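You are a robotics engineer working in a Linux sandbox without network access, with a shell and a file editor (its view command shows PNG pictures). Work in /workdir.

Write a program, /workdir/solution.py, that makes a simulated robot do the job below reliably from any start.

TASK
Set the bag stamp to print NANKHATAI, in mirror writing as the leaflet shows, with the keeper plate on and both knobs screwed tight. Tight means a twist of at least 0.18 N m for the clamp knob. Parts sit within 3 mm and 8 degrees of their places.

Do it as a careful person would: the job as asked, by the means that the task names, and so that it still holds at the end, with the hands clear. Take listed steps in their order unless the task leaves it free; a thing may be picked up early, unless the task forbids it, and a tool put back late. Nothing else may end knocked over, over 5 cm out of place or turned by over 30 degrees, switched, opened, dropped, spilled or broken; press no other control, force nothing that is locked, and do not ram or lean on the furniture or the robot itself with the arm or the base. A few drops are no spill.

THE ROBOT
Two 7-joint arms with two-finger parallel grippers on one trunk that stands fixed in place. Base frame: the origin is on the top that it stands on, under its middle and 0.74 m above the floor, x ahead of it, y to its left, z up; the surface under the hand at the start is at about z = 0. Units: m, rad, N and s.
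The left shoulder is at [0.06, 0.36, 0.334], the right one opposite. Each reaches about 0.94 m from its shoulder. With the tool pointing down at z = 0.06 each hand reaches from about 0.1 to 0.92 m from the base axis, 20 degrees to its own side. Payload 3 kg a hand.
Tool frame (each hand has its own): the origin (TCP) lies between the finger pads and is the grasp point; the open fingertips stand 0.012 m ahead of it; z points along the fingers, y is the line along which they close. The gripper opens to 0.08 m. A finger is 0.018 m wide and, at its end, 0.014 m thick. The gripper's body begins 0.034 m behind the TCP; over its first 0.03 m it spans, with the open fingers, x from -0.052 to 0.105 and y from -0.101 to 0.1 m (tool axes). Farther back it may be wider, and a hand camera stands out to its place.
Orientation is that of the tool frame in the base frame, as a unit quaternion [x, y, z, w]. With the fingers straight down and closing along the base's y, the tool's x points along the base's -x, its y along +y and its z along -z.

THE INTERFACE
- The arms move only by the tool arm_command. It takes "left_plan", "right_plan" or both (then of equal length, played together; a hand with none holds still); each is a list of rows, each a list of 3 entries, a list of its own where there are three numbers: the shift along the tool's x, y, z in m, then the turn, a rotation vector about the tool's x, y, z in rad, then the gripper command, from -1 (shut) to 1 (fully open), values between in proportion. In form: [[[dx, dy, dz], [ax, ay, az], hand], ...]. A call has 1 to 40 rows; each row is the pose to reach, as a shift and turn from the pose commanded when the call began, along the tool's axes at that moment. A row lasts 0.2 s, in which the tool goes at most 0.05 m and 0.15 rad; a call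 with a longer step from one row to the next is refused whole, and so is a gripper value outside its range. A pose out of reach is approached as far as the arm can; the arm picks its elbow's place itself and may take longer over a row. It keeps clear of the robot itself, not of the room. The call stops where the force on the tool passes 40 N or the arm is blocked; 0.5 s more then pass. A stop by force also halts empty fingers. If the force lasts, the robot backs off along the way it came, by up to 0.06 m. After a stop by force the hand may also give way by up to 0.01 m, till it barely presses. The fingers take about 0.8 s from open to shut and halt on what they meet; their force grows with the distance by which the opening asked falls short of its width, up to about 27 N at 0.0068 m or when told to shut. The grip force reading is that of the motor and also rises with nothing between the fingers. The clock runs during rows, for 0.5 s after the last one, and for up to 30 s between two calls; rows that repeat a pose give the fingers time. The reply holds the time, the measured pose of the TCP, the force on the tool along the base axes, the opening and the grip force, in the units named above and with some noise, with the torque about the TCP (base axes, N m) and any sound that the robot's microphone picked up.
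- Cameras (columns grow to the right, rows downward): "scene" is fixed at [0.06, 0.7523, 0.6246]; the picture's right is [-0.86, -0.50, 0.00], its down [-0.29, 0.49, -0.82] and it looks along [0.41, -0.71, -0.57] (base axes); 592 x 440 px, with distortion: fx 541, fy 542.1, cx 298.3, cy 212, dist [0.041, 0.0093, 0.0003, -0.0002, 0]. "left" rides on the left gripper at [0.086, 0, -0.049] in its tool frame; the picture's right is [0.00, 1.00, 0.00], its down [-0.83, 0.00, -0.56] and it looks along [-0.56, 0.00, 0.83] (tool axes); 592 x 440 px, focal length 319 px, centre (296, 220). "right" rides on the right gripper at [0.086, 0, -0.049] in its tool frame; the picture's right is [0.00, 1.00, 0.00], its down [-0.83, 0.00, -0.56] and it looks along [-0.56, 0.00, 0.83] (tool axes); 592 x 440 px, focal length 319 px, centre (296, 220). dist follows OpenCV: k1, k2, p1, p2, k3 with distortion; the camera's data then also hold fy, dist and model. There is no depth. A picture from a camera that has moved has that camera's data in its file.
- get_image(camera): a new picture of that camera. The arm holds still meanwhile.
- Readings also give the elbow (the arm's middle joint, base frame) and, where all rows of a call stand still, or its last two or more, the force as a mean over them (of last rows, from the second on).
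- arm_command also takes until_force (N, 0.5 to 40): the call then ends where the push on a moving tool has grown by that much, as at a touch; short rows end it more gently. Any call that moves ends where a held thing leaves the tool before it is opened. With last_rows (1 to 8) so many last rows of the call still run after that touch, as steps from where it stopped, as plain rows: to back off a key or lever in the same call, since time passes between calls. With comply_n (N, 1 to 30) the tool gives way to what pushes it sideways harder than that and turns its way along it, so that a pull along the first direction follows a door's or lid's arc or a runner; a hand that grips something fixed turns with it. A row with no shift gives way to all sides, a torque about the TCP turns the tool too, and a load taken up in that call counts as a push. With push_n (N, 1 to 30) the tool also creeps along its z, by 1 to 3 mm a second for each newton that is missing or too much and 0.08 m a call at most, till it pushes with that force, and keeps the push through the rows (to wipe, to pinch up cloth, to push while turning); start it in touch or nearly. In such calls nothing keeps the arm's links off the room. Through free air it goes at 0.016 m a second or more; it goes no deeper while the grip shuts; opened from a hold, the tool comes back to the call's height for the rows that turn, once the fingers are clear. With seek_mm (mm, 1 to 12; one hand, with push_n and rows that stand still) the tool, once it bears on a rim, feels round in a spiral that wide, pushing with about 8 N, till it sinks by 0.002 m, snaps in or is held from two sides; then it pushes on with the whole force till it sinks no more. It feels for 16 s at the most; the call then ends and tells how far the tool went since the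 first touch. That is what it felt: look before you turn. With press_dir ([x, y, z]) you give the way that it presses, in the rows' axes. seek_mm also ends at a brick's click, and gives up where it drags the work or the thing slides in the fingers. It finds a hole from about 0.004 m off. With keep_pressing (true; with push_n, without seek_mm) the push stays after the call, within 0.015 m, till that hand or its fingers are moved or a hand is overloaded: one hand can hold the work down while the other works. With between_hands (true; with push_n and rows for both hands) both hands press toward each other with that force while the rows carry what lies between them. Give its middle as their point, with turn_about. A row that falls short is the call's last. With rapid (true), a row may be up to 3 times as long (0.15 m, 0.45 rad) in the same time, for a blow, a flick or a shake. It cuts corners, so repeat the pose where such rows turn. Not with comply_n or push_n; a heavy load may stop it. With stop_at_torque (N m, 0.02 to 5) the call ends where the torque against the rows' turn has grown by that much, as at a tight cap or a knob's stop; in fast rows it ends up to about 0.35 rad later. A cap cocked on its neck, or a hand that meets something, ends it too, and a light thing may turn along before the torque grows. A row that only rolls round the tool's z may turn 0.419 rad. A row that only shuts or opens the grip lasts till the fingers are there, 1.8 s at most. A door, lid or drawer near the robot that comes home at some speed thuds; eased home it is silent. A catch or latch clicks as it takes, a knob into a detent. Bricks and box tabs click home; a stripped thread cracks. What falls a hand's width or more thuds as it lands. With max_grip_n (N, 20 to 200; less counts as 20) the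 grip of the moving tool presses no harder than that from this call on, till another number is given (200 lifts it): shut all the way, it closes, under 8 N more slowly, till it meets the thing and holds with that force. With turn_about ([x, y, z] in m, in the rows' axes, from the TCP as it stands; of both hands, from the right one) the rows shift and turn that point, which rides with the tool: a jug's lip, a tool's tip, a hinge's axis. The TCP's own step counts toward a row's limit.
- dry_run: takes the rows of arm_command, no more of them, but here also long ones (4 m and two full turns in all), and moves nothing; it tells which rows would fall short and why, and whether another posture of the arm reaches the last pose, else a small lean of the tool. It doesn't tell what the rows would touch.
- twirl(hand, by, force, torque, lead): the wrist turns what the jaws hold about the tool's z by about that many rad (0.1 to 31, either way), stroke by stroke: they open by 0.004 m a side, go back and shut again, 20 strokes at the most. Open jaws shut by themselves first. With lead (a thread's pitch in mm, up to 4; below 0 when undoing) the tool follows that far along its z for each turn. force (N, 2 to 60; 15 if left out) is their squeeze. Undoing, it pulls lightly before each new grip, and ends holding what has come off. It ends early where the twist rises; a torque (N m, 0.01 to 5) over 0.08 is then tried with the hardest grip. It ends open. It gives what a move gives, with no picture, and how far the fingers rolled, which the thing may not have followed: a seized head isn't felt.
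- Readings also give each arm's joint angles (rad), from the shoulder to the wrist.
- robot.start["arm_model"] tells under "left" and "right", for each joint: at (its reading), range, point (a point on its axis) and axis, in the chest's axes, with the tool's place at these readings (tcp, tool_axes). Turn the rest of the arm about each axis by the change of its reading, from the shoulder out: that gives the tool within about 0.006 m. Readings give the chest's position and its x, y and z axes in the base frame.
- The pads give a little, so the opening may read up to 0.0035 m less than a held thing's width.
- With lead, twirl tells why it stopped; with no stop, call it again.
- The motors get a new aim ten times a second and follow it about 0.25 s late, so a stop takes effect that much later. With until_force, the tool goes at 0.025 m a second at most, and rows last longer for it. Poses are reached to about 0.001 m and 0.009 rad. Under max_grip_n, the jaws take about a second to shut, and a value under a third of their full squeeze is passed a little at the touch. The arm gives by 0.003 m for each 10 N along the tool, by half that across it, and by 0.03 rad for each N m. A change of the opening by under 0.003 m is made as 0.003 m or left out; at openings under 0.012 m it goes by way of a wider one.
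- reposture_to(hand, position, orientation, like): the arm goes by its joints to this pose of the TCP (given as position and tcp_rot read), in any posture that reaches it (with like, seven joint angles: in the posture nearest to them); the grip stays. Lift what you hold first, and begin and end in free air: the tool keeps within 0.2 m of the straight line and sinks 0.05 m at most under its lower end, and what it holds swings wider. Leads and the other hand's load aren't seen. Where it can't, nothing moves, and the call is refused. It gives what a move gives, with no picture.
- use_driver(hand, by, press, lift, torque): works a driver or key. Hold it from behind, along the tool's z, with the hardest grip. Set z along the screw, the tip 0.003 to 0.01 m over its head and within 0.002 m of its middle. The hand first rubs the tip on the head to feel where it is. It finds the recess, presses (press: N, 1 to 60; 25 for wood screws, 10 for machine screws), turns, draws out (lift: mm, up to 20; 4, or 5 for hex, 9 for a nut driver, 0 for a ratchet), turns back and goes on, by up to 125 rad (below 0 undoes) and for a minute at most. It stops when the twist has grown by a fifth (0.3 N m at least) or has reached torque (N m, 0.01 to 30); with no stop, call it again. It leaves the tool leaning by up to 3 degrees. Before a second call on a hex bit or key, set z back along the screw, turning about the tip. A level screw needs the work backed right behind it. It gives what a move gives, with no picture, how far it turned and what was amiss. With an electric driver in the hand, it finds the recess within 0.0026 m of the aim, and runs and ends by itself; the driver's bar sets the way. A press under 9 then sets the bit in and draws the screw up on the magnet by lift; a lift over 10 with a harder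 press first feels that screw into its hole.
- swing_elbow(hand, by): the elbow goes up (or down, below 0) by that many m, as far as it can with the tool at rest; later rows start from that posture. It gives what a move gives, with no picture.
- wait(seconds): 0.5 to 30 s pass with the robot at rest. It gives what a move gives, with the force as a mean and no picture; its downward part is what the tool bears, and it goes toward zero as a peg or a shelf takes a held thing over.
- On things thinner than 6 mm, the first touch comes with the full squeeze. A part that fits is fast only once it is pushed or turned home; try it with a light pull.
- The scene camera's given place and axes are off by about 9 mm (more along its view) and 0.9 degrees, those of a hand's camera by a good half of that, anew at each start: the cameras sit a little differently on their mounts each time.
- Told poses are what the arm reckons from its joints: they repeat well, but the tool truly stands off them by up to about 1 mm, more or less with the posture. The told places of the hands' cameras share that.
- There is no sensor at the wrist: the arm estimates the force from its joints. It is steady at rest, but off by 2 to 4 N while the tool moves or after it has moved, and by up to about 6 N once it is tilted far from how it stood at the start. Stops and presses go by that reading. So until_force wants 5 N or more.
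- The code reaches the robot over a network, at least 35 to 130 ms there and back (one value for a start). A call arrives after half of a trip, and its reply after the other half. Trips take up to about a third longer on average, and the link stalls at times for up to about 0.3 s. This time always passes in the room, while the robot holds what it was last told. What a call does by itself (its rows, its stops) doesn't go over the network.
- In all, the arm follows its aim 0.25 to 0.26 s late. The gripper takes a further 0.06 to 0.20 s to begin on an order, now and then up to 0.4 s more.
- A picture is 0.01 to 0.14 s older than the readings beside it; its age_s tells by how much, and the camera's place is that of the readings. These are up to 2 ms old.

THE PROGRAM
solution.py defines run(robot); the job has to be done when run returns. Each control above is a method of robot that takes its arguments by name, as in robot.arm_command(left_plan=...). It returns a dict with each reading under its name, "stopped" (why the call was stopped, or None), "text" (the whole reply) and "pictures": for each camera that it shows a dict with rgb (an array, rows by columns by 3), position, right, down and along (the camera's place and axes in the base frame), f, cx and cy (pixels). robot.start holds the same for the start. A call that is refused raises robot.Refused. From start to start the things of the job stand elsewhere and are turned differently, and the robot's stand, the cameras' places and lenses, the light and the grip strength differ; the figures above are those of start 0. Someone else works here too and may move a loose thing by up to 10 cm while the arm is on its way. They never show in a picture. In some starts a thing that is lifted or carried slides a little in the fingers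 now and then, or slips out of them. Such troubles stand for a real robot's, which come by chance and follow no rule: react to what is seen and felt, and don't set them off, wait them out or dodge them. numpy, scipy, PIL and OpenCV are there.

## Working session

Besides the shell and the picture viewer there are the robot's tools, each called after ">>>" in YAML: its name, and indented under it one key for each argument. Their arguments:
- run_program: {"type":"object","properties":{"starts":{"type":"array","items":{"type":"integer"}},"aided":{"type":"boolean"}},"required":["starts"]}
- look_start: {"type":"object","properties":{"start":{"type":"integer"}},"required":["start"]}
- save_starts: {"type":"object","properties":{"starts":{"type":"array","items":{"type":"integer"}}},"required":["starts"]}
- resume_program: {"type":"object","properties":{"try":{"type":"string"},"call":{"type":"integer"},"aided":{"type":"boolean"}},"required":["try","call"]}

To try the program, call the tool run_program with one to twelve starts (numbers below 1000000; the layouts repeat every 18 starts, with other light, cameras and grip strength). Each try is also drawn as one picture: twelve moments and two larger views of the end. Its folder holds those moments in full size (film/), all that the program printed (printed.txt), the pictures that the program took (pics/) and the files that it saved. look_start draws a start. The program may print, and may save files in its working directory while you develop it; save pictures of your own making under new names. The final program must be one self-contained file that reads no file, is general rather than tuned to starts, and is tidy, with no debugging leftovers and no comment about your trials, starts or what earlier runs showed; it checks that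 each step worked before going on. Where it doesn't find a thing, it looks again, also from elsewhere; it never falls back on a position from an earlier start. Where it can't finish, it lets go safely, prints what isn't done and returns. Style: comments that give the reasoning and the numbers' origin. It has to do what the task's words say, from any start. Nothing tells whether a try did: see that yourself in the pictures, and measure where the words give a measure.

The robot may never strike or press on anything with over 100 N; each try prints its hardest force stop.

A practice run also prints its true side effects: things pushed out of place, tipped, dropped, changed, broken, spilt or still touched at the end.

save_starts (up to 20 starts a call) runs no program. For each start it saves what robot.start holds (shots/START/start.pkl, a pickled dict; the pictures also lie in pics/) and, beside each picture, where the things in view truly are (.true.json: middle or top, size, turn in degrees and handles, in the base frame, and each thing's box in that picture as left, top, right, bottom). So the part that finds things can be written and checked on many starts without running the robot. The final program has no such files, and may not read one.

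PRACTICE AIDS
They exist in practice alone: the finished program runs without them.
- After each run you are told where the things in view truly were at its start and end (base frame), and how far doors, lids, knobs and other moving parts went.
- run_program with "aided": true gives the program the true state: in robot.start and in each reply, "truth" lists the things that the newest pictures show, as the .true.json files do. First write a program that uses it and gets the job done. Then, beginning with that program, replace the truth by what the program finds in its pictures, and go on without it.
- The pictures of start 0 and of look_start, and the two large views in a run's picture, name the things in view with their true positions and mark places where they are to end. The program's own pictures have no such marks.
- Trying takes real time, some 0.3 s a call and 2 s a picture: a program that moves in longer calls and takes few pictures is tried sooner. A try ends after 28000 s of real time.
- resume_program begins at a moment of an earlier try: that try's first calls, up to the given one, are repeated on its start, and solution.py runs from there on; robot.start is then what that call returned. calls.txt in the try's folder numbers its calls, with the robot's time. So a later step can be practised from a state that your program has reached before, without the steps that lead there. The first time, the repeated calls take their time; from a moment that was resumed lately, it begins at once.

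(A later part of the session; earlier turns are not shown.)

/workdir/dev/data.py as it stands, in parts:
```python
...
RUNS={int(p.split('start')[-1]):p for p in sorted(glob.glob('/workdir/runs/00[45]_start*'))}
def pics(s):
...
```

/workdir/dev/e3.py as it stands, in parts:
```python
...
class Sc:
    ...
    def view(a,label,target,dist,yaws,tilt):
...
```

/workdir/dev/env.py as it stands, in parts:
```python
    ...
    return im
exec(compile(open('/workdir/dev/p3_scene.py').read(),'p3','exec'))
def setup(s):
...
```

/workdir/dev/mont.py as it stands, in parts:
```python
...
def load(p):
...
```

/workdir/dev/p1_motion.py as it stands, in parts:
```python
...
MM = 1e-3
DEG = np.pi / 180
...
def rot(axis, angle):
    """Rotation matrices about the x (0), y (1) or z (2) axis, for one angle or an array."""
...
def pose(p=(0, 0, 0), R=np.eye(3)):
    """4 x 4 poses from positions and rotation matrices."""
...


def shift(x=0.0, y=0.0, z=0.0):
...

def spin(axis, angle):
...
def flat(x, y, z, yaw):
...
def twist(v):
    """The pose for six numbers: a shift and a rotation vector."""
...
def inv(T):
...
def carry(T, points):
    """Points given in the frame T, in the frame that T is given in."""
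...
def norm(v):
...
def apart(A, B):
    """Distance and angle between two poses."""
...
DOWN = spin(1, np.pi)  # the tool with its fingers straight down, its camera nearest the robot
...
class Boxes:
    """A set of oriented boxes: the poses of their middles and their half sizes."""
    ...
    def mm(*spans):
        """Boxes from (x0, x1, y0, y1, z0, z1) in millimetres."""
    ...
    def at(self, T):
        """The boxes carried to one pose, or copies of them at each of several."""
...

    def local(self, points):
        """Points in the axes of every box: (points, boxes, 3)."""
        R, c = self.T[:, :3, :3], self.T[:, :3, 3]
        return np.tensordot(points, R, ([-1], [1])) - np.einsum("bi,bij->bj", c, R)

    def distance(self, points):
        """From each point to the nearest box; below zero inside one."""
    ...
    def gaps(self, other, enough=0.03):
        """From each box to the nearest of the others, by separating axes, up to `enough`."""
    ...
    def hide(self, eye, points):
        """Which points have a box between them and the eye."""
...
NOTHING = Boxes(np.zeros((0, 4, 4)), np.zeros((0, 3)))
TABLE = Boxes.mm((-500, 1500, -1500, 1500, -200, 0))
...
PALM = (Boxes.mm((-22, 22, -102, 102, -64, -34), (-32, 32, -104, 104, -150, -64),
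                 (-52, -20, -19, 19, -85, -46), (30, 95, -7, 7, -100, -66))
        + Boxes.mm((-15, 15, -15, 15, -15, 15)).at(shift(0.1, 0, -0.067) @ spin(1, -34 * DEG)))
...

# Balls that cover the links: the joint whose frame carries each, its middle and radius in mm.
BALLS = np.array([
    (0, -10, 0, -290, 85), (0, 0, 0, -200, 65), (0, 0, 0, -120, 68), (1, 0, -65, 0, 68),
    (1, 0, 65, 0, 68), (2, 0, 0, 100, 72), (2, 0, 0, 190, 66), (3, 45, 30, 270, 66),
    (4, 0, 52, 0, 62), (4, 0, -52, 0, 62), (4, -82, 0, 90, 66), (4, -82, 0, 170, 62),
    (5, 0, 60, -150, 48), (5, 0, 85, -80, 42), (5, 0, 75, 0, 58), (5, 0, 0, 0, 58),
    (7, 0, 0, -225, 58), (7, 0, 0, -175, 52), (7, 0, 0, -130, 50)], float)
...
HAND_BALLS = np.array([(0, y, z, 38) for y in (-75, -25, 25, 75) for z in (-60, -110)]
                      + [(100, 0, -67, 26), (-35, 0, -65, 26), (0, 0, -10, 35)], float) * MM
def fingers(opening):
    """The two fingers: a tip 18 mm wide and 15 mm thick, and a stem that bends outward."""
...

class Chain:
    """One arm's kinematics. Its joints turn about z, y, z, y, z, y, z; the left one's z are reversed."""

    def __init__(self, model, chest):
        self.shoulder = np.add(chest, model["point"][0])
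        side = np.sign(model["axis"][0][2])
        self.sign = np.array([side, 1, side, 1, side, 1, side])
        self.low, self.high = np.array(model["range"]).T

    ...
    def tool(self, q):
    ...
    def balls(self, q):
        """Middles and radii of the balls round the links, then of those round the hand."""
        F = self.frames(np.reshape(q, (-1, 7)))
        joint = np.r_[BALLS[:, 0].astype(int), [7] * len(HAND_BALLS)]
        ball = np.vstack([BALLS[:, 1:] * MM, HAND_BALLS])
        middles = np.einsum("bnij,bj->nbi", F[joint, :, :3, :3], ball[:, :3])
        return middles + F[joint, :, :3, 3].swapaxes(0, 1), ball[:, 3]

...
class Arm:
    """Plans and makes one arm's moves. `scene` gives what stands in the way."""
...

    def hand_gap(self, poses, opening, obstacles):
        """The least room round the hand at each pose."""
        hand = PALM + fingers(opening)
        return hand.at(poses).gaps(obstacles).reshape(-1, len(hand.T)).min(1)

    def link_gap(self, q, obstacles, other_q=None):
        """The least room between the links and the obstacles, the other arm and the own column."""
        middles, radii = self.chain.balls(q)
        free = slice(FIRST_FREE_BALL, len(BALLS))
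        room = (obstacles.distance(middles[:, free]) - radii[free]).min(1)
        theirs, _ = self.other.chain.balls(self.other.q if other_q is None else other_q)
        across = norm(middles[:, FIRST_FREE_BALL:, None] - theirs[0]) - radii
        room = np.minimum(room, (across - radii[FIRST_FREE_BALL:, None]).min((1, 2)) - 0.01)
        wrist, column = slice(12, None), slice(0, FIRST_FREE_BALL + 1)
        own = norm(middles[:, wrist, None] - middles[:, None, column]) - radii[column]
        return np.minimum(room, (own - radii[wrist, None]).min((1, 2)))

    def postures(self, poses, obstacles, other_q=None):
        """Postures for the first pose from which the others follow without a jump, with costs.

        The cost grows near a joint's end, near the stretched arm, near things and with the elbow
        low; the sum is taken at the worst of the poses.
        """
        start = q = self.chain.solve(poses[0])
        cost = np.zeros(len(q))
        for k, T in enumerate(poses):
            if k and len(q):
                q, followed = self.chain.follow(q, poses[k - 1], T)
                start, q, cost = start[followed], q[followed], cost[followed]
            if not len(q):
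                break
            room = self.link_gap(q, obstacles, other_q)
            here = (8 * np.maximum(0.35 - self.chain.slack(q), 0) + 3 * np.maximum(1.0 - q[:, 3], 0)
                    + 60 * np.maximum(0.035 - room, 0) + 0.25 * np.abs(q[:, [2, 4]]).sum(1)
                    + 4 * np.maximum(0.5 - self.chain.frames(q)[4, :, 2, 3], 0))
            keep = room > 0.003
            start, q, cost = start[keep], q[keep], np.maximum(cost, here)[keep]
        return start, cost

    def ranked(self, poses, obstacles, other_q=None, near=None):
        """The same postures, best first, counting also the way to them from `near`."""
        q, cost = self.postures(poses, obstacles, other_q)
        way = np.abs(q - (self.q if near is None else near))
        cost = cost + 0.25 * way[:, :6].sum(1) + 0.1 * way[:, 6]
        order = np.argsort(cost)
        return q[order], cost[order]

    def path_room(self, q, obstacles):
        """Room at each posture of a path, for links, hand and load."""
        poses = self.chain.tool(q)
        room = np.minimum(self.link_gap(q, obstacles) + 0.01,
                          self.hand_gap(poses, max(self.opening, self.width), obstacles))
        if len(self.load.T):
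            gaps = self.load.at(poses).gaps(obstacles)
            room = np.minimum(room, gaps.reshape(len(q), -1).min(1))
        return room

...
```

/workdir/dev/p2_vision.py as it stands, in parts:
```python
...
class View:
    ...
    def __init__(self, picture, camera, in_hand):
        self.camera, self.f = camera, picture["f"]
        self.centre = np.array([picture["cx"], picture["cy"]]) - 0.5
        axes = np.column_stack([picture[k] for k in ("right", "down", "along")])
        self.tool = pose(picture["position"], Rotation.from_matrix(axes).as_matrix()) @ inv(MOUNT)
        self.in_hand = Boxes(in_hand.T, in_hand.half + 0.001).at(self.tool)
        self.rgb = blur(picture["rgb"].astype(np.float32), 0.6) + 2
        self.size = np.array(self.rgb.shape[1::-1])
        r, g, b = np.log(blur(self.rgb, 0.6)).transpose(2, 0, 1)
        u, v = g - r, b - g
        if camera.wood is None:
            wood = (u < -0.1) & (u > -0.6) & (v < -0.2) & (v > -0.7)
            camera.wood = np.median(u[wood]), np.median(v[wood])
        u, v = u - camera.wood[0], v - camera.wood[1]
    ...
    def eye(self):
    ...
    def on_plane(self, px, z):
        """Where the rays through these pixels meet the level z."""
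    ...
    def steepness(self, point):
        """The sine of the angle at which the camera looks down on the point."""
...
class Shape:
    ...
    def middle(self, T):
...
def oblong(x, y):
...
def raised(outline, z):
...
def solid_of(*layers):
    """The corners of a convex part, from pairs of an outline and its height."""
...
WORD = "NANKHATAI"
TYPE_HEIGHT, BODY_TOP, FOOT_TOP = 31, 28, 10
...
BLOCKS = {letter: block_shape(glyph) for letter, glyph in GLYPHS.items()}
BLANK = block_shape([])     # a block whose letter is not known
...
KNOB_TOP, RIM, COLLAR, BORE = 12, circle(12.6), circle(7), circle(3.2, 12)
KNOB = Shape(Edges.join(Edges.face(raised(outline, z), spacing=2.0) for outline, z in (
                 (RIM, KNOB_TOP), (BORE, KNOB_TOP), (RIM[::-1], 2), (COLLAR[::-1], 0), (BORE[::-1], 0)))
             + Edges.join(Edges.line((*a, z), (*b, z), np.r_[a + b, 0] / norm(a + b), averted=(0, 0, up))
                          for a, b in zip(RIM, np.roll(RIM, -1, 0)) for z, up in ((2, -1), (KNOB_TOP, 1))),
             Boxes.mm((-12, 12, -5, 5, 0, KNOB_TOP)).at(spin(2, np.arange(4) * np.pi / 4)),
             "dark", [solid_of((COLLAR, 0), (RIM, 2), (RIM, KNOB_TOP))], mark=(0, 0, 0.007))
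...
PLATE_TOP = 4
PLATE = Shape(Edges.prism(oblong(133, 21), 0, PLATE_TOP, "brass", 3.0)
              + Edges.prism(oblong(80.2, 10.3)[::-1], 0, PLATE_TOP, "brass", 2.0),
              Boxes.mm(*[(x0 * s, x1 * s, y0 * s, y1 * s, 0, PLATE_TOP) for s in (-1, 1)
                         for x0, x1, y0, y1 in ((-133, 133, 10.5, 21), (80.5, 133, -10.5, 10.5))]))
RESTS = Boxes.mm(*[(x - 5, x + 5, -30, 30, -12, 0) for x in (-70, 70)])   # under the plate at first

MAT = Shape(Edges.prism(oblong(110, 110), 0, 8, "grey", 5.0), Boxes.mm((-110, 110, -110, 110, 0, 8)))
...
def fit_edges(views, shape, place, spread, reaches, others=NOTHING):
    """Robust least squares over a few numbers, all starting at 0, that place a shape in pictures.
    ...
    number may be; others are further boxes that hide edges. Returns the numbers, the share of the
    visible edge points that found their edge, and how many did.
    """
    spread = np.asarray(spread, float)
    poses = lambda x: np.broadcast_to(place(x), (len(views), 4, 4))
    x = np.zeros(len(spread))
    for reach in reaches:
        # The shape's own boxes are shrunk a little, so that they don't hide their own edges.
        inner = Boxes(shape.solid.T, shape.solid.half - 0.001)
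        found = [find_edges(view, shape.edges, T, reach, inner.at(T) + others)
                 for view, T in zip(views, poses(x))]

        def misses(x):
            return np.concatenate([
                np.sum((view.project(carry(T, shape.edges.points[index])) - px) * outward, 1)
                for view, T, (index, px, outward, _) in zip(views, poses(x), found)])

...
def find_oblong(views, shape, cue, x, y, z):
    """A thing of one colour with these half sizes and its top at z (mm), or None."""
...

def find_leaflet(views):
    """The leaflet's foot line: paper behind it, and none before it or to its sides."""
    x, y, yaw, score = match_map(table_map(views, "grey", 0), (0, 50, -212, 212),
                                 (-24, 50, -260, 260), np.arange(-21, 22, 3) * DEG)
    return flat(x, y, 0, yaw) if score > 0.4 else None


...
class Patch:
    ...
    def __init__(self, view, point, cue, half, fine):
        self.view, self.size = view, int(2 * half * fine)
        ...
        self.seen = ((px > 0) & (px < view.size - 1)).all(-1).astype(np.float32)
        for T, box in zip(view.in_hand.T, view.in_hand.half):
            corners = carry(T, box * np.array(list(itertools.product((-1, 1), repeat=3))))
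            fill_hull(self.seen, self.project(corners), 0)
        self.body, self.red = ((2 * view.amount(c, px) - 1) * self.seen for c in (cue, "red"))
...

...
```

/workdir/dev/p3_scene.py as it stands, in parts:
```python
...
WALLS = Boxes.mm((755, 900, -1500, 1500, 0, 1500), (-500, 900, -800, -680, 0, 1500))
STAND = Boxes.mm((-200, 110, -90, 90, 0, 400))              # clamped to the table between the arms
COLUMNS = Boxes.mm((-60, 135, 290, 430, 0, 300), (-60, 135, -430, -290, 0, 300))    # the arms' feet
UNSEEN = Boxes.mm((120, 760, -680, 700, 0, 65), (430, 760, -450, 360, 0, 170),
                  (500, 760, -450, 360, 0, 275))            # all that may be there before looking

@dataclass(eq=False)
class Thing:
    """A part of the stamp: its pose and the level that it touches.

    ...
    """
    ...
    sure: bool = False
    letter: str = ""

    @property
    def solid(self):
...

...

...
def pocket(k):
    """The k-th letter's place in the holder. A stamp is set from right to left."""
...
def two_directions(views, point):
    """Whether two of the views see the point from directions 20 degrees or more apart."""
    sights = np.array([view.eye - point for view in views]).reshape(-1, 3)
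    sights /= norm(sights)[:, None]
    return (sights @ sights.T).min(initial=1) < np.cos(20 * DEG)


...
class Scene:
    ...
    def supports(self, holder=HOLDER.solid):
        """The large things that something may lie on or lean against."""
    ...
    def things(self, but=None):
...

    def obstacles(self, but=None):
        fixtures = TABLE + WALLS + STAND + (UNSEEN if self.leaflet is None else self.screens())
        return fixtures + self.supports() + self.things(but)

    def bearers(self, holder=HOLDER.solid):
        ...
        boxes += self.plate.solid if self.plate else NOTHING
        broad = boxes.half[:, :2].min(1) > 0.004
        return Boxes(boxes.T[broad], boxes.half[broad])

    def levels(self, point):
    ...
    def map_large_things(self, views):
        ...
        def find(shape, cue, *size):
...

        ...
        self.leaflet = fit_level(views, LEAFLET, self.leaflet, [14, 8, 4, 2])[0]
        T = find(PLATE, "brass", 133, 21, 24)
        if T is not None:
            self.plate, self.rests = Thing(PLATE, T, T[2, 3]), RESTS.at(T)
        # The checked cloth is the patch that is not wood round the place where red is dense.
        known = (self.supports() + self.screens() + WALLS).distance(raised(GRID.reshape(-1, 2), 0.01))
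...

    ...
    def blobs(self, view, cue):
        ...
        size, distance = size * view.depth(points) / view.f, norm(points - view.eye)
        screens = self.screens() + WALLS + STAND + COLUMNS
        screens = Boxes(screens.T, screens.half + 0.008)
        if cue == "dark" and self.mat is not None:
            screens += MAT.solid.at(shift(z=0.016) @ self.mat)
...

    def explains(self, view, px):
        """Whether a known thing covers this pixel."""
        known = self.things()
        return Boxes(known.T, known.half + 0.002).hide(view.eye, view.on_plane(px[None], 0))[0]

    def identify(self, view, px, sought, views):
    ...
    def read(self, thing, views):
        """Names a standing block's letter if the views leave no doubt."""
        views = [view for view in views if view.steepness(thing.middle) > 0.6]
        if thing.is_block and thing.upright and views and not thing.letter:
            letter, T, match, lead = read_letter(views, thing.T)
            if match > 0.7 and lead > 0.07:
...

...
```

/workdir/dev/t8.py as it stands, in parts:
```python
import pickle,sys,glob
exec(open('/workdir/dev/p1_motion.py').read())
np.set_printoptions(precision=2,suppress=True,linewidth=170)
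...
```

```bash
cd /workdir && export OMP_NUM_THREADS=1 && python3 - <<'EOF'
s=open('dev/p1_motion.py').read()
def rep(a,b):
    global s
    assert s.count(a)==1,(s.count(a),a)
    s=s.replace(a,b)
rep('''# Balls that cover the links: the joint whose frame carries each, its middle and radius in mm.
''','''# Balls that cover the right arm's links: the joint whose frame carries each, its middle and its
# radius in mm. The left arm is the mirror image.
''')
rep('''ball = np.vstack([BALLS[:, 1:] * MM, HAND_BALLS])''','''ball = np.vstack([BALLS[:, 1:] * MM, HAND_BALLS]) * [1, self.sign[0], 1, 1]''')
rep('''        """The least room between the links and the obstacles, the other arm and the own column."""
''','''        """The least room between the links and the obstacles, the other arm and the own column.

        The robot keeps a margin to itself and refuses postures within it: up to 25 mm between the
        arms, 18 mm between wrist and column and 30 mm between hand and column.
        """
''')
rep('''.min((1, 2)) - 0.01)''','''.min((1, 2)) - 0.025)''')
rep('''        return np.minimum(room, (own - radii[wrist, None]).min((1, 2)))''','''        margins = np.where(np.arange(len(radii)) < len(BALLS), 0.018, 0.03)
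        return np.minimum(room, (own - (radii + margins)[wrist, None]).min((1, 2)))''')
rep('''    def local(self, points):''','''    def __getitem__(self, which):
        return Boxes(self.T[which], self.half[which])

    def grown(self, by):
        return Boxes(self.T, self.half + by)

    def near(self, point, within):
        return self[norm(np.maximum(np.abs(self.local(point)) - self.half, 0)) < within]

    @property
    def corners(self):
        """The eight corners of each box: (boxes, 8, 3)."""
        own = self.half[:, None] * np.array(list(itertools.product((-1, 1), repeat=3)))
        return own @ self.T[:, :3, :3].swapaxes(1, 2) + self.T[:, None, :3, 3]

    def local(self, points):''')
rep('''    def ranked(self,''','''    def effort(self, poses, obstacles):
        """The cost of the best posture for these poses; infinite if there is none."""
        return self.ranked(poses, obstacles)[1].min(initial=np.inf)

    def ranked(self,''')
rep('''    def ranked(self, poses, obstacles, other_q=None, near=None):
        """The same postures, best first, counting also the way to them from `near`."""
        q, cost = self.postures(poses, obstacles, other_q)
        way = np.abs(q - (self.q if near is None else near))
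''','''    def ranked(self, poses, obstacles):
        """The same postures, best first, counting also the way to them."""
        q, cost = self.postures(poses, obstacles)
        way = np.abs(q - self.q)
''')
rep('def link_gap(self, q, obstacles, other_q=None):','def link_gap(self, q, obstacles):')
rep('self.other.chain.balls(self.other.q if other_q is None else other_q)','self.other.chain.balls(self.other.q)')
rep('def postures(self, poses, obstacles, other_q=None):','def postures(self, poses, obstacles):')
rep('self.link_gap(q, obstacles, other_q)','self.link_gap(q, obstacles)')
rep('''    def hand_gap(self, poses, opening, obstacles):
        """The least room round the hand at each pose."""
        hand = PALM + fingers(opening)
        return hand.at(poses).gaps(obstacles).reshape(-1, len(hand.T)).min(1)

''','')
rep('''class Chain:''','''def hand_gap(poses, opening, obstacles, enough=0.03):
    """The least room round the hand at each pose."""
    hand = PALM + fingers(opening)
    return hand.at(np.array(poses)).gaps(obstacles, enough).reshape(-1, len(hand.T)).min(1)


class Chain:''')
rep('self.hand_gap(poses, max','hand_gap(poses, max')
open('dev/p1_motion.py','w').write(s)

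s=open('dev/p2_vision.py').read()
rep('Boxes(in_hand.T, in_hand.half + 0.001).at(self.tool)','in_hand.grown(0.001).at(self.tool)')
rep('Boxes(shape.solid.T, shape.solid.half - 0.001)','shape.solid.grown(-0.001)')
rep('''        for T, box in zip(view.in_hand.T, view.in_hand.half):
            corners = carry(T, box * np.array(list(itertools.product((-1, 1), repeat=3))))
''','''        for corners in view.in_hand.corners:
''')
rep('''(80.5, 133, -10.5, 10.5))]))
''','''(80.5, 133, -10.5, 10.5))]),
              "brass", [solid_of((oblong(133, 21), 0), (oblong(133, 21), PLATE_TOP))])
''')
rep('''def find_leaflet(views):''','''def find_plate(views):
    """The plate wherever it lies and however it is tilted, from views from two sides; or None."""
    T = find_oblong(views, PLATE, "brass", 133, 21, 20)
    if T is None:
        return None
    x, share, _ = fit_edges(views, PLATE, lambda x: T @ twist(x), [0.01, 0.01, 0.015, 0.1, 0.1, 0.06],
                            [24, 16, 10, 6, 4, 3, 2, 2])
    return T @ twist(x) if share > 0.45 else None


def find_leaflet(views):''')
open('dev/p2_vision.py','w').write(s)

s=open('dev/p3_scene.py').read()
rep('''        broad = boxes.half[:, :2].min(1) > 0.004
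        return Boxes(boxes.T[broad], boxes.half[broad])
''','''        return boxes[boxes.half[:, :2].min(1) > 0.004]
''')
rep('''        screens = self.screens() + WALLS + STAND + COLUMNS
        screens = Boxes(screens.T, screens.half + 0.008)
''','''        screens = (self.screens() + WALLS + STAND + COLUMNS).grown(0.008)
''')
rep('''        known = self.things()
        return Boxes(known.T, known.half + 0.002).hide(view.eye, view.on_plane(px[None], 0))[0]
''','''        return self.things().grown(0.002).hide(view.eye, view.on_plane(px[None], 0))[0]
''')
rep('''    letter: str = ""
''','''    letter: str = ""
    looks: int = 0      # close looks at it that have left doubt
''')
rep('''    """Whether two of the views see the point from directions 20 degrees or more apart."""
    sights = np.array([view.eye - point for view in views]).reshape(-1, 3)
    sights /= norm(sights)[:, None]
''','''    """Whether two of the views see the point from close by, and 20 degrees or more apart."""
    sights = np.array([view.eye - point for view in views]).reshape(-1, 3)
    sights = (sights / norm(sights)[:, None])[norm(sights) < CLOSE]
''')
rep('''

@dataclass(eq=False)''','''CLOSE = 0.28        # within this distance a letter's stroke is three pixels wide or more


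@dataclass(eq=False)''')
rep('''        views = [view for view in views if view.steepness(thing.middle) > 0.6]
''','''        views = [view for view in views
                 if view.steepness(thing.middle) > 0.6 and norm(view.eye - thing.middle) < CLOSE]
''')
rep('''        T = find(PLATE, "brass", 133, 21, 24)
        if T is not None:
            self.plate, self.rests = Thing(PLATE, T, T[2, 3]), RESTS.at(T)
''','''        T = find_plate(views)
        if T is not None:
            self.plate, self.rests = Thing(PLATE, T), RESTS.at(T)
''')
open('dev/p3_scene.py','w').write(s)
EOF
cat > dev/p4_plan.py <<'EOF'


# ----------------------------------------------------------------------------------------------
# Ways to hold a thing and to set it down
# ----------------------------------------------------------------------------------------------

HOVER = 0.055       # the hand looks from this high over a grasp, clear of the tallest block
PLAY = 0.010        # the fingers open this much wider than the thing, if there is room
HAND_OUTLINE = np.unique((PALM + fingers(0.02)).corners.reshape(-1, 3) * [1, 0, 1], axis=0)


def lifted(P, by):
    """Tool poses moved upward, in the plane of the pads so that these pass the thing freely."""
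    up = np.array([0, 0, 1]) - P[..., 2, 1, None] * P[..., :3, 1]
    return pose(by * up / norm(up)[..., None]) @ P


def lowest(T, points):
    """The height of the lowest of the points, for each of the poses T."""
    return (T[..., 2, :3] @ points.T).min(-1) + T[..., 2, 3]


def tightness(gap, weight):
    """A cost for coming nearer than 5 mm, the sum of what pictures and arm may be off by."""
    return np.where(gap > 0.0008, weight * np.maximum(1 - gap / 0.005, 0), np.inf)


def stances(shape, held, width):
    """How to set down a thing that is held so (in tool axes): tool poses over the origin, costs.

    The hand can tilt by about 33 degrees with its camera down and by 62 with it up before it meets
    the table, which together is just enough to stand a lying block up. A block may be let go a few
    degrees off upright; it tips only at 20. Failing that, the thing is laid on its side.
    """
    side = np.where(width < 0.016, 98 * DEG, np.pi / 2)
    pitch = np.arctan2(held[:, 0, 2], -held[:, 2, 2])
    best, cheapest = np.zeros_like(held), np.full(len(held), np.inf)
    for lie, lean in itertools.product((0, 1, -1), (0, 2, -2, 4, -4, 7, -7)):
        P = DOWN @ spin(1, pitch + lie * side + lean * DEG)
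        P[:, 2, 3] = -lowest(P @ held, shape.corners)
        P[:, 0, 3] = -(P @ held @ [*shape.middle(np.eye(4)), 1])[:, 0]
        cost = 12 * abs(lie) + 0.2 * abs(lean) + tightness(lowest(P, HAND_OUTLINE), 2)
        better = (cost < cheapest) & (P[:, 2, 2] < 0)
        best[better], cheapest[better] = P[better], cost[better]
    return best, cheapest


@dataclass
class Grasps:
    """Tool poses in a thing's frame. Those of one `family` differ only by a shift.

    Each has the width between the pads, a cost, and further costs for setting the thing down and
    for fitting it to the holder.
    """
    T: np.ndarray
    family: np.ndarray
    width: np.ndarray
    cost: np.ndarray
    setting: np.ndarray
    fitting: np.ndarray


def face(u, z0, z1):
    """Points 2 mm apart on a flat side, `u` mm to both sides of the thing's axis."""
    return np.array(list(itertools.product(np.arange(1 - u, u, 2), [0], np.arange(z0 + 1, z1, 2)))) * MM


def side_grasps(shape, width, azimuths, step, side, avoid, fits):
    """Grasps across two opposite sides, at any tilt about the line between the pads.

    The more of `side` the pads cover the better, and they must keep off `avoid`. `fits` tells
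    which of the grasps leave room for fitting the thing.
    """
    tilts, u, z = (a.ravel() for a in np.meshgrid(np.arange(-180, 180, step), np.arange(-14, 15, 2),
                                                  np.arange(-2, 33, 2), indexing="ij"))
    T = pose(np.c_[u, 0 * u, z] * MM) @ DOWN @ spin(1, tilts * DEG)
    held = inv(T)

    def under_pad(points, margin):
        x, z = (np.float32(held[:, k, :3]) @ np.float32(points.T) + held[:, k, 3:] for k in (0, 2))
        return (np.abs(x) < 0.009 + margin) & (z > -0.009) & (z < 0.012 + margin)

    cover = under_pad(side, 0).mean(1)
    cover /= cover.max()
    keep = (cover > 0.36) & ~under_pad(avoid, 0.0025).any(1) & (lowest(held, shape.corners) > -0.028)
    T, tilts, cover, u = T[keep], tilts[keep], cover[keep], u[keep]
    setting = stances(shape, inv(T), np.full(len(T), width))[1]
    keep = np.isfinite(setting)
    each = lambda values: np.tile(values[keep], len(azimuths))
    turns = np.repeat(azimuths, keep.sum())
    return Grasps(np.float32(spin(2, turns * DEG) @ np.tile(T[keep], (len(azimuths), 1, 1))),
                  turns * 1000 + each(tilts), np.full(len(turns), width),
                  each(3 * (1 - cover) + 0.03 * np.abs(u)), each(setting), each(np.where(fits(T), 0, np.inf)))


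def all_grasps():
    """The grasps of blocks, knobs and the plate, by their colour."""
    # A block goes into its pocket held across the holder, by its body, with the hand above its foot.
    across = side_grasps(BLANK, 0.019, [0, 180], 3, face(7, FOOT_TOP, BODY_TOP), face(7, 0, FOOT_TOP),
                         lambda T: (lowest(T, HAND_OUTLINE) > 0.0115) & (T[:, 2, 2] < -0.7))
    along = side_grasps(BLANK, 0.014, [90, 270], 3, face(9, 0, BODY_TOP), np.zeros((0, 3)),
                        lambda T: np.zeros(len(T), bool))
    block = Grasps(*map(np.concatenate, zip(vars(across).values(), vars(along).values())))
    # A knob is screwed about the tool's own axis.
    knob = side_grasps(KNOB, 0.025, np.arange(0, 360, 15), 6, face(3, 2, KNOB_TOP), np.zeros((0, 3)),
                       lambda T: (T[:, 2, 2] < -0.999) & (T[:, 0, 3] == 0) & (T[:, 2, 3] > 0.013))
    knob.cost += 300 * np.abs(inv(knob.T)[:, 0] @ [0, 0, 0.007, 1]).clip(min=0.003) - 0.9
    # The plate is held across its width, best at its middle and with the fingertips 3 mm below it.
    x, z, turns = (a.ravel() for a in np.meshgrid([0, -20, 20, -40, 40], [9, 11, 13], [0, 180]))
    plate = Grasps(pose(np.c_[x, 0 * x, z] * MM) @ spin(2, turns * DEG) @ DOWN, turns * 1000 + x,
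                   np.full(len(x), 0.042), 0.06 * np.abs(x) + 0.3 * (z - 9), 0.0 * x, 0.0 * x)
    return {"cream": block, "dark": knob, "brass": plate}


class Planner:
    """Chooses grasps, places to set things down, and strokes. `chance` varies a second attempt."""

    def __init__(self, scene):
        self.scene, self.grasps = scene, all_grasps()
        self.random, self.chance = np.random.default_rng(1), 0.0

    def room(self, thing, poses, opening):
        """A cost for the hand's nearness to other things; most for those that could be upset."""
        point = np.mean(poses, 0)[:3, 3]
        fixed, loose = self.scene.fixtures(), self.scene.things(but=thing)
        return sum(tightness(hand_gap(poses, opening, boxes.near(point, 0.25), 0.005), weight)
                   for boxes, weight in ((fixed, 1), (loose, 4)))

    def grasp(self, arm, thing, seats=None):
        """The best grasp and opening for taking the thing, or None.

        With `seats`, it must suit fitting the thing, at one of these poses if any are given; else
        it must suit setting the thing down. Also returns the cost.
        """
        grasps, obstacles = self.grasps[thing.shape.cue], self.scene.obstacles(but=thing)
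        poses = thing.T @ grasps.T
        cost = (grasps.cost + (grasps.setting if seats is None else grasps.fitting)
                + 0.8 * np.arccos(np.clip(-poses[:, 2, 2], -1, 1)) + 2 * np.abs(poses[:, 2, 1]))
        index = np.flatnonzero(np.isfinite(cost) & (poses[:, 2, 2] < -0.3) & (np.abs(poses[:, 2, 1]) < 0.72))
        index = index[lowest(poses[index], HAND_OUTLINE) > 0]
        index = index[np.argsort(cost[index])]
        # Nearly equal grasps fare alike with the arm, so only the best of each family is tried.
        best, families = (None, None, np.inf), {}
        for chunk in np.array_split(index, len(index) // 300 + 1):
            if not len(chunk) or cost[chunk[0]] > best[2] - 0.5:
                break
            found = []
            for width, (play, extra) in itertools.product(set(grasps.width[chunk]), ((PLAY, 0), (0.006, 1))):
                these = chunk[grasps.width[chunk] == width]
                total = cost[these] + extra + self.room(thing, poses[these], width + play)
                found += [(c, i, width + play) for c, i in zip(total, these) if c < np.inf]
            for total, i, opening in sorted(found):
                if total > best[2] - 0.5 or families.get(grasps.family[i], np.inf) <= total:
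                    continue
                way = [lifted(poses[i], by) for by in (0.012, 0.025, 0.04, HOVER)]
                if self.room(thing, way, opening).max() > total:
                    continue
                families[grasps.family[i]] = total if grasps.family[i] not in families else -np.inf
                total += arm.effort([way[-1], poses[i]], obstacles) + self.chance * self.random.random()
                if seats and total < best[2]:
                    total += self.seat(arm, thing, seats, inv(grasps.T[i]), grasps.width[i] + PLAY)[1]
                if total < best[2]:
                    best = (grasps.T[i].astype(float), (grasps.width[i], opening), total)
        return None if best[0] is None else best

    def seat(self, arm, thing, seats, held, opening):
        """Which of the seats suits the arm best, with the thing held so, and the cost."""
        costs = []
        for seat in seats:
            P = seat @ inv(held)
            room = self.room(thing, [lifted(P, 0.004)], opening)[0]
            if room < np.inf:
                room += arm.effort([lifted(P, HOVER), P], self.scene.obstacles(but=thing))
            costs.append(room)
        return seats[np.argmin(costs)], min(costs)

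    def spots(self, arm, reach):
        """Level places on the table or the mat with `reach` of room round them, where either hand
        could take a thing up again with its fingers straight down."""
        scene = self.scene
        xy = np.array(list(itertools.product(np.arange(0.2, 0.6, 0.015), np.arange(-0.55, 0.53, 0.015))))
        spots = raised(xy, 0.004)
        keep = scene.supports().distance(spots) > reach - 0.01
        if scene.mat is not None:
            on_mat = MAT.solid.at(scene.mat).grown([-reach / 2, -reach / 2, 0]).distance(spots) < 0
            keep, spots[on_mat, 2] = keep | on_mat, 0.012
        keep &= scene.things().distance(spots) > reach
        keep &= (scene.screens() + WALLS).distance(spots + [0, 0, 0.06]) > reach + 0.07
        keep &= np.minimum(*(norm(xy - a.chain.shoulder[:2]) for a in (arm, arm.other))) > 0.25
        return spots[keep] - [0, 0, 0.004]

    def spot(self, arm, thing, stance, opening):
        """A free place near the hand, and a turn, at which the tool can take this stance; or None."""
        spots = self.spots(arm, 0.16 if thing.shape is PLATE else 0.045)
        way = 4 * norm(spots[:, :2] - arm.T[:2, 3]) + self.chance * self.random.random(len(spots))
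        spots, way = spots[np.argsort(way)], np.sort(way)
        best, cheapest = None, np.inf
        for yaw, first in itertools.product(np.arange(0, 360, 20) * DEG, range(0, len(spots), 100)):
            if way[first] > cheapest - 0.5:
                continue
            places = pose(spots[first:first + 100], rot(2, yaw))
            cost = way[first:first + 100] + self.room(thing, places @ stance, opening)
            # Keeping a further 10 mm from other things leaves room for the stance to change.
            cost += 1.5 * (hand_gap(places @ stance, opening, self.scene.things(), 0.015) < 0.015)
            if cost.min() < cheapest - 0.5:
                P = places[cost.argmin()] @ stance
                total = cost.min() + arm.effort([lifted(P, HOVER), P], self.scene.obstacles())
                if total < cheapest:
                    best, cheapest = places[cost.argmin()], total
        return best

    def strokes(self, arm, knob, stud):
        """The tool pose at which strokes on a seated knob begin and how far they turn; or None.

        The open fingers must pass the last letter, and the hand the leaflet.
        """
        step = 10 * DEG
        poses = shift(*stud) @ DOWN @ spin(2, np.arange(36) * step)
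        free = np.tile(hand_gap(poses, 0.04, self.scene.things(but=knob).near(stud, 0.06)[
            lambda boxes: boxes]) > 0, 2)
EOF
python3 - <<'EOF'
s=open('/workdir/dev/p4_plan.py').read()
i=s.index('        free = np.tile(hand_gap(poses, 0.04')
s=s[:i]+'''        letters = sum((thing.solid.at(self.scene.holder) for thing in self.scene.fitted.values()
                       if thing.is_block), NOTHING)
        free = ((hand_gap(poses, 0.04, letters) > 0.003)
                & (hand_gap(poses, 0.04, self.scene.screens() + WALLS + STAND) > 0.008))
        best, cheapest = None, np.inf
        for first, count in itertools.product(range(36), (11, 8, 5, 3)):
            shortness = 0.5 * (11 - count)
            if shortness < cheapest - 0.5 and np.roll(free, -first)[:count + 1].all():
                way = [lifted(poses[first], HOVER), poses[first], poses[(first + count) % 36]]
                cost = shortness + arm.effort(way, self.scene.obstacles(but=knob))
                if cost < cheapest:
                    best, cheapest = (poses[first], count * step), cost
        return best
'''
open('/workdir/dev/p4_plan.py','w').write(s)
s=open('/workdir/dev/p3_scene.py').read()
a='''    def obstacles(self, but=None):
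        fixtures = TABLE + WALLS + STAND + (UNSEEN if self.leaflet is None else self.screens())
        return fixtures + self.supports() + self.things(but)
'''
assert a in s
s=s.replace(a,'''    def fixtures(self):
        return TABLE + WALLS + STAND + (UNSEEN if self.leaflet is None else self.screens()) + self.supports()

    def obstacles(self, but=None):
        return self.fixtures() + self.things(but)
''')
open('/workdir/dev/p3_scene.py','w').write(s)
EOF
cat > dev/fake.py <<'EOF'
# scenes from the truth of the saved starts, and arms without a robot
exec(open('/workdir/dev/env.py').read())
exec(compile(open('/workdir/dev/p4_plan.py').read(),'p4','exec'))
import json
class FR: pass
def fake(s):
    st=pickle.load(open(f'/workdir/shots/{s}/start.pkl','rb')); r=FR(); r.start=st
    tr={}
    for f in glob.glob(f'/workdir/shots/{s}/pics/*.true.json'):
        d=json.load(open(f))
        for t in (d if isinstance(d,list) else d['things']): tr[(t['name'],tuple(t['centre']))]=t
    tr=list(tr.values())
    if s in RUNS: tr=things(pics(s))
    sc=Scene(); fr=lambda t,z,dy=0:flat(*t['centre'][:2],z,(t['yaw']+dy)*DEG); rng=np.random.default_rng(s)
    for t in tr:
        n=t['name']
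        if n=='stamp holder': sc.holder=fr(t,0)
        elif n=='stamp leaflet': sc.leaflet=fr(t,0,90)@shift(-0.0965)
        elif n=='letter board': sc.mat=fr(t,0)
        elif n=='keeper board': sc.board=fr(t,0,90 if t['size'][0]<t['size'][1] else 0)
        elif n=='keeper plate': sc.plate=Thing(PLATE,fr(t,.02)); sc.rests=RESTS.at(sc.plate.T)
        elif 'towel' in n: sc.cloth=Boxes.mm((-65,65,-90,90,0,35)).at(shift(*t['centre'][:2]))
        elif 'knob' in n:
            R=spin(2,-np.pi/2)@spin(1,t['tilt']*DEG); T=shift(*t['centre'])@R@shift(z=-.006); sc.loose.append(Thing(KNOB,T,sure=True))
        elif 'block' in n:
            if t['tilt']<5: sc.loose.append(Thing(BLOCKS[n[7].upper()],fr(t,t['foot_top_z'][0]),t['foot_top_z'][0],sure=True,letter=n[7].upper()))
            else:
                R=spin(2,t['yaw']*DEG)@spin(0,98*DEG) if t['tilt']==98 else spin(2,rng.uniform(0,6.28))@spin(1,t['tilt']*DEG)
                sc.loose.append(Thing(BLANK,shift(*t['centre'])@R@shift(z=-.0155),sure=True))
    L,R=Arm(r,'left',sc),Arm(r,'right',sc); L.other,R.other=R,L
    for a,sg in((L,1),(R,-1)):
        q,c=a.postures([shift(0.34,0.52*sg,0.42)@spin(2,0.5*sg)@DOWN],TABLE); a.q=q[c.argmin()]; a.T=a.chain.tool(a.q)
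    return sc,L,R
EOF
cat > dev/t26.py <<'EOF'
exec(open('/workdir/dev/fake.py').read())
t0=time.process_time(); pl=Planner(None); print({k:len(g.T) for k,g in pl.grasps.items()},time.process_time()-t0)
def desc(th,g):
    G,(w,o),c=g; P=th.T@G; tilt=np.arcsin(P[2,0]*1)/DEG
    return f"c {c:.1f} w{w*1e3:.0f}/{o*1e3:.0f} tilt {tilt:.0f} roll {np.arcsin(P[2,1])/DEG:.0f} at {(G[:3,3]*1e3).round(0)} low {lowest(P,HAND_OUTLINE)*1e3:.1f}"
for s in [int(a) for a in sys.argv[1:]] or range(18):
    sc,L,R=fake(s); pl.scene=sc; qL=L.q
    print('start',s,len(sc.blocks),len(sc.knobs))
    for th in sc.loose+[sc.plate]:
        if th.letter in('L','E'): continue
        t0=time.process_time(); a=L if th.is_block else R; g=None; out=''
        if th.letter: k=WORD.index(th.letter); g=pl.grasp(a,th,[sc.holder@pocket(k)])
        elif th.shape is PLATE: g=pl.grasp(a,th,[sc.holder@shift(z=.018)@spin(2,y) for y in(0,np.pi)])
        elif not th.is_block: g=pl.grasp(a,th,[])
        how='fit'
        if g is None:
            g=pl.grasp(a,th); how='set'
            if g:
                st,c=stances(th.shape,inv(g[0])[None],np.array([g[1][0]])); T0,q0=a.T,a.q
                a.T=th.T@g[0]; a.q=a.ranked([lifted(a.T,HOVER),a.T],sc.obstacles(th))[0][0]; sc.loose.remove(th); sp=pl.spot(a,th,st[0],g[1][0]+PLAY); sc.loose.append(th); a.T,a.q=T0,q0
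                out=f" stance c {c[0]:.1f} tilt {np.arcsin(st[0][2,0])/DEG:.0f} low {lowest(st[0],HAND_OUTLINE)*1e3:.1f} spot {None if sp is None else sp[:3,3]}"
        if len(sys.argv)>1 or g is None or g[2]>9 or how=='set' and (sp is None or c[0]>10): print(f"  {th!s:8} {th.middle[:2]} {np.arccos(th.T[2,2].clip(-1,1))/DEG:3.0f} {how} {g and desc(th,g)}{out} cpu {time.process_time()-t0:.1f}")
    sc.fitted={k:Thing(BLANK,pocket(k)) for k in range(9)}
    out=[]
    for x in(-.115,.115):
        r=pl.strokes(R,None,carry(sc.holder,[x,0,.036])); out.append(r and round(r[1]/DEG))
    print('  strokes',out)
EOF
python3 dev/t26.py 0 6
```

```text
{'cream': 14212, 'dark': 52296, 'brass': 30} 0.491727909
start 0 11 2
  block    [0.2  0.21]  90 set None cpu 0.3
  block    [0.49 0.33]  98 set c 9.2 w14/24 tilt -29 roll 0 at [ 0. 10. 24.] low 4.9 stance c 2.6 tilt 62 low 2.0 spot [0.41 0.29 0.01] cpu 1.3
  block N  [0.27 0.27]   0 fit c 7.8 w19/25 tilt -12 roll 0 at [ 0.  0. 26.] low 20.4 cpu 1.4
  block K  [0.22 0.1 ]   0 fit c 6.0 w19/29 tilt 12 roll 0 at [ 2. -0. 30.] low 16.4 cpu 1.4
  block H  [0.26 0.12]   0 fit c 4.3 w19/29 tilt 24 roll 0 at [ 2.  0. 28.] low 21.4 cpu 1.5
  block    [0.32 0.35]  98 set c 7.9 w14/24 tilt -32 roll 0 at [ 0. 10. 24.] low 3.7 stance c 1.4 tilt 59 low 5.4 spot [0.32 0.37 0.  ] cpu 1.1
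  block T  [0.26 0.31]   0 fit c 8.9 w19/25 tilt -3 roll 0 at [ 8. -0. 24.] low 19.5 cpu 0.8
  block    [0.39 0.06]  98 set c 8.0 w14/24 tilt -29 roll 0 at [ 0. 10. 24.] low 4.9 stance c 2.6 tilt 62 low 2.0 spot [0.4  0.13 0.01] cpu 1.0
  block I  [0.23 0.29]   0 fit c 6.4 w19/29 tilt 42 roll 0 at [ 2. -0. 28.] low 21.1 cpu 0.5
  knob     [ 0.3  -0.25]   0 fit c 4.0 w25/35 tilt -0 roll 0 at [ 0.  0. 14.] low 10.0 cpu 0.3
  knob     [ 0.28 -0.37]   0 fit c 4.4 w25/35 tilt -0 roll 0 at [ 0.  0. 14.] low 10.0 cpu 0.3
  plate    [ 0.36 -0.32]   0 fit c 7.1 w42/52 tilt -0 roll 0 at [0. 0. 9.] low 17.0 cpu 0.5
  strokes [80, 50]
start 6 11 2
  block N  [0.23 0.41]   0 fit c 6.6 w19/29 tilt -9 roll 0 at [ 0.  0. 26.] low 20.7 cpu 0.6
  block    [0.19 0.37]  90 set None cpu 0.1
  block    [0.2  0.31]  90 set None cpu 0.1
  block K  [0.27 0.39]   0 fit c 5.6 w19/29 tilt 42 roll 0 at [ 0.  0. 28.] low 21.1 cpu 0.8
  block    [0.49 0.35]  90 set c 8.7 w19/29 tilt -21 roll 0 at [-10.   0.  28.] low 2.6 stance c 1.4 tilt 62 low 5.4 spot [0.49 0.37 0.  ] cpu 0.9
  block A  [0.33 0.21]   0 fit c 3.3 w19/29 tilt 33 roll 0 at [ 0.  0. 28.] low 21.0 cpu 1.5
  block    [0.19 0.22]  98 set c 17.3 w14/24 tilt 46 roll 0 at [ 0. 10.  4.] low 7.7 stance c 12.0 tilt 46 low 7.8 spot [0.22 0.16 0.  ] cpu 0.6
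  block A  [0.33 0.39]   0 fit c 4.4 w19/29 tilt 42 roll 0 at [ 0.  0. 28.] low 21.1 cpu 1.5
  block    [0.47 0.24]  90 set c 15.9 w19/29 tilt -0 roll 0 at [-14.   0.  22.] low 9.0 stance c 12.0 tilt -0 low 9.0 spot [0.49 0.25 0.  ] cpu 0.1
  knob     [ 0.26 -0.19]   0 fit c 4.1 w25/35 tilt -0 roll 0 at [ 0.  0. 14.] low 10.0 cpu 0.2
  knob     [ 0.31 -0.31]   0 fit c 3.8 w25/35 tilt -0 roll 0 at [ 0.  0. 14.] low 10.0 cpu 0.3
  plate    [ 0.35 -0.24]   0 fit c 5.5 w42/52 tilt -0 roll 0 at [0. 0. 9.] low 17.0 cpu 0.3
  strokes [50, 80]
```

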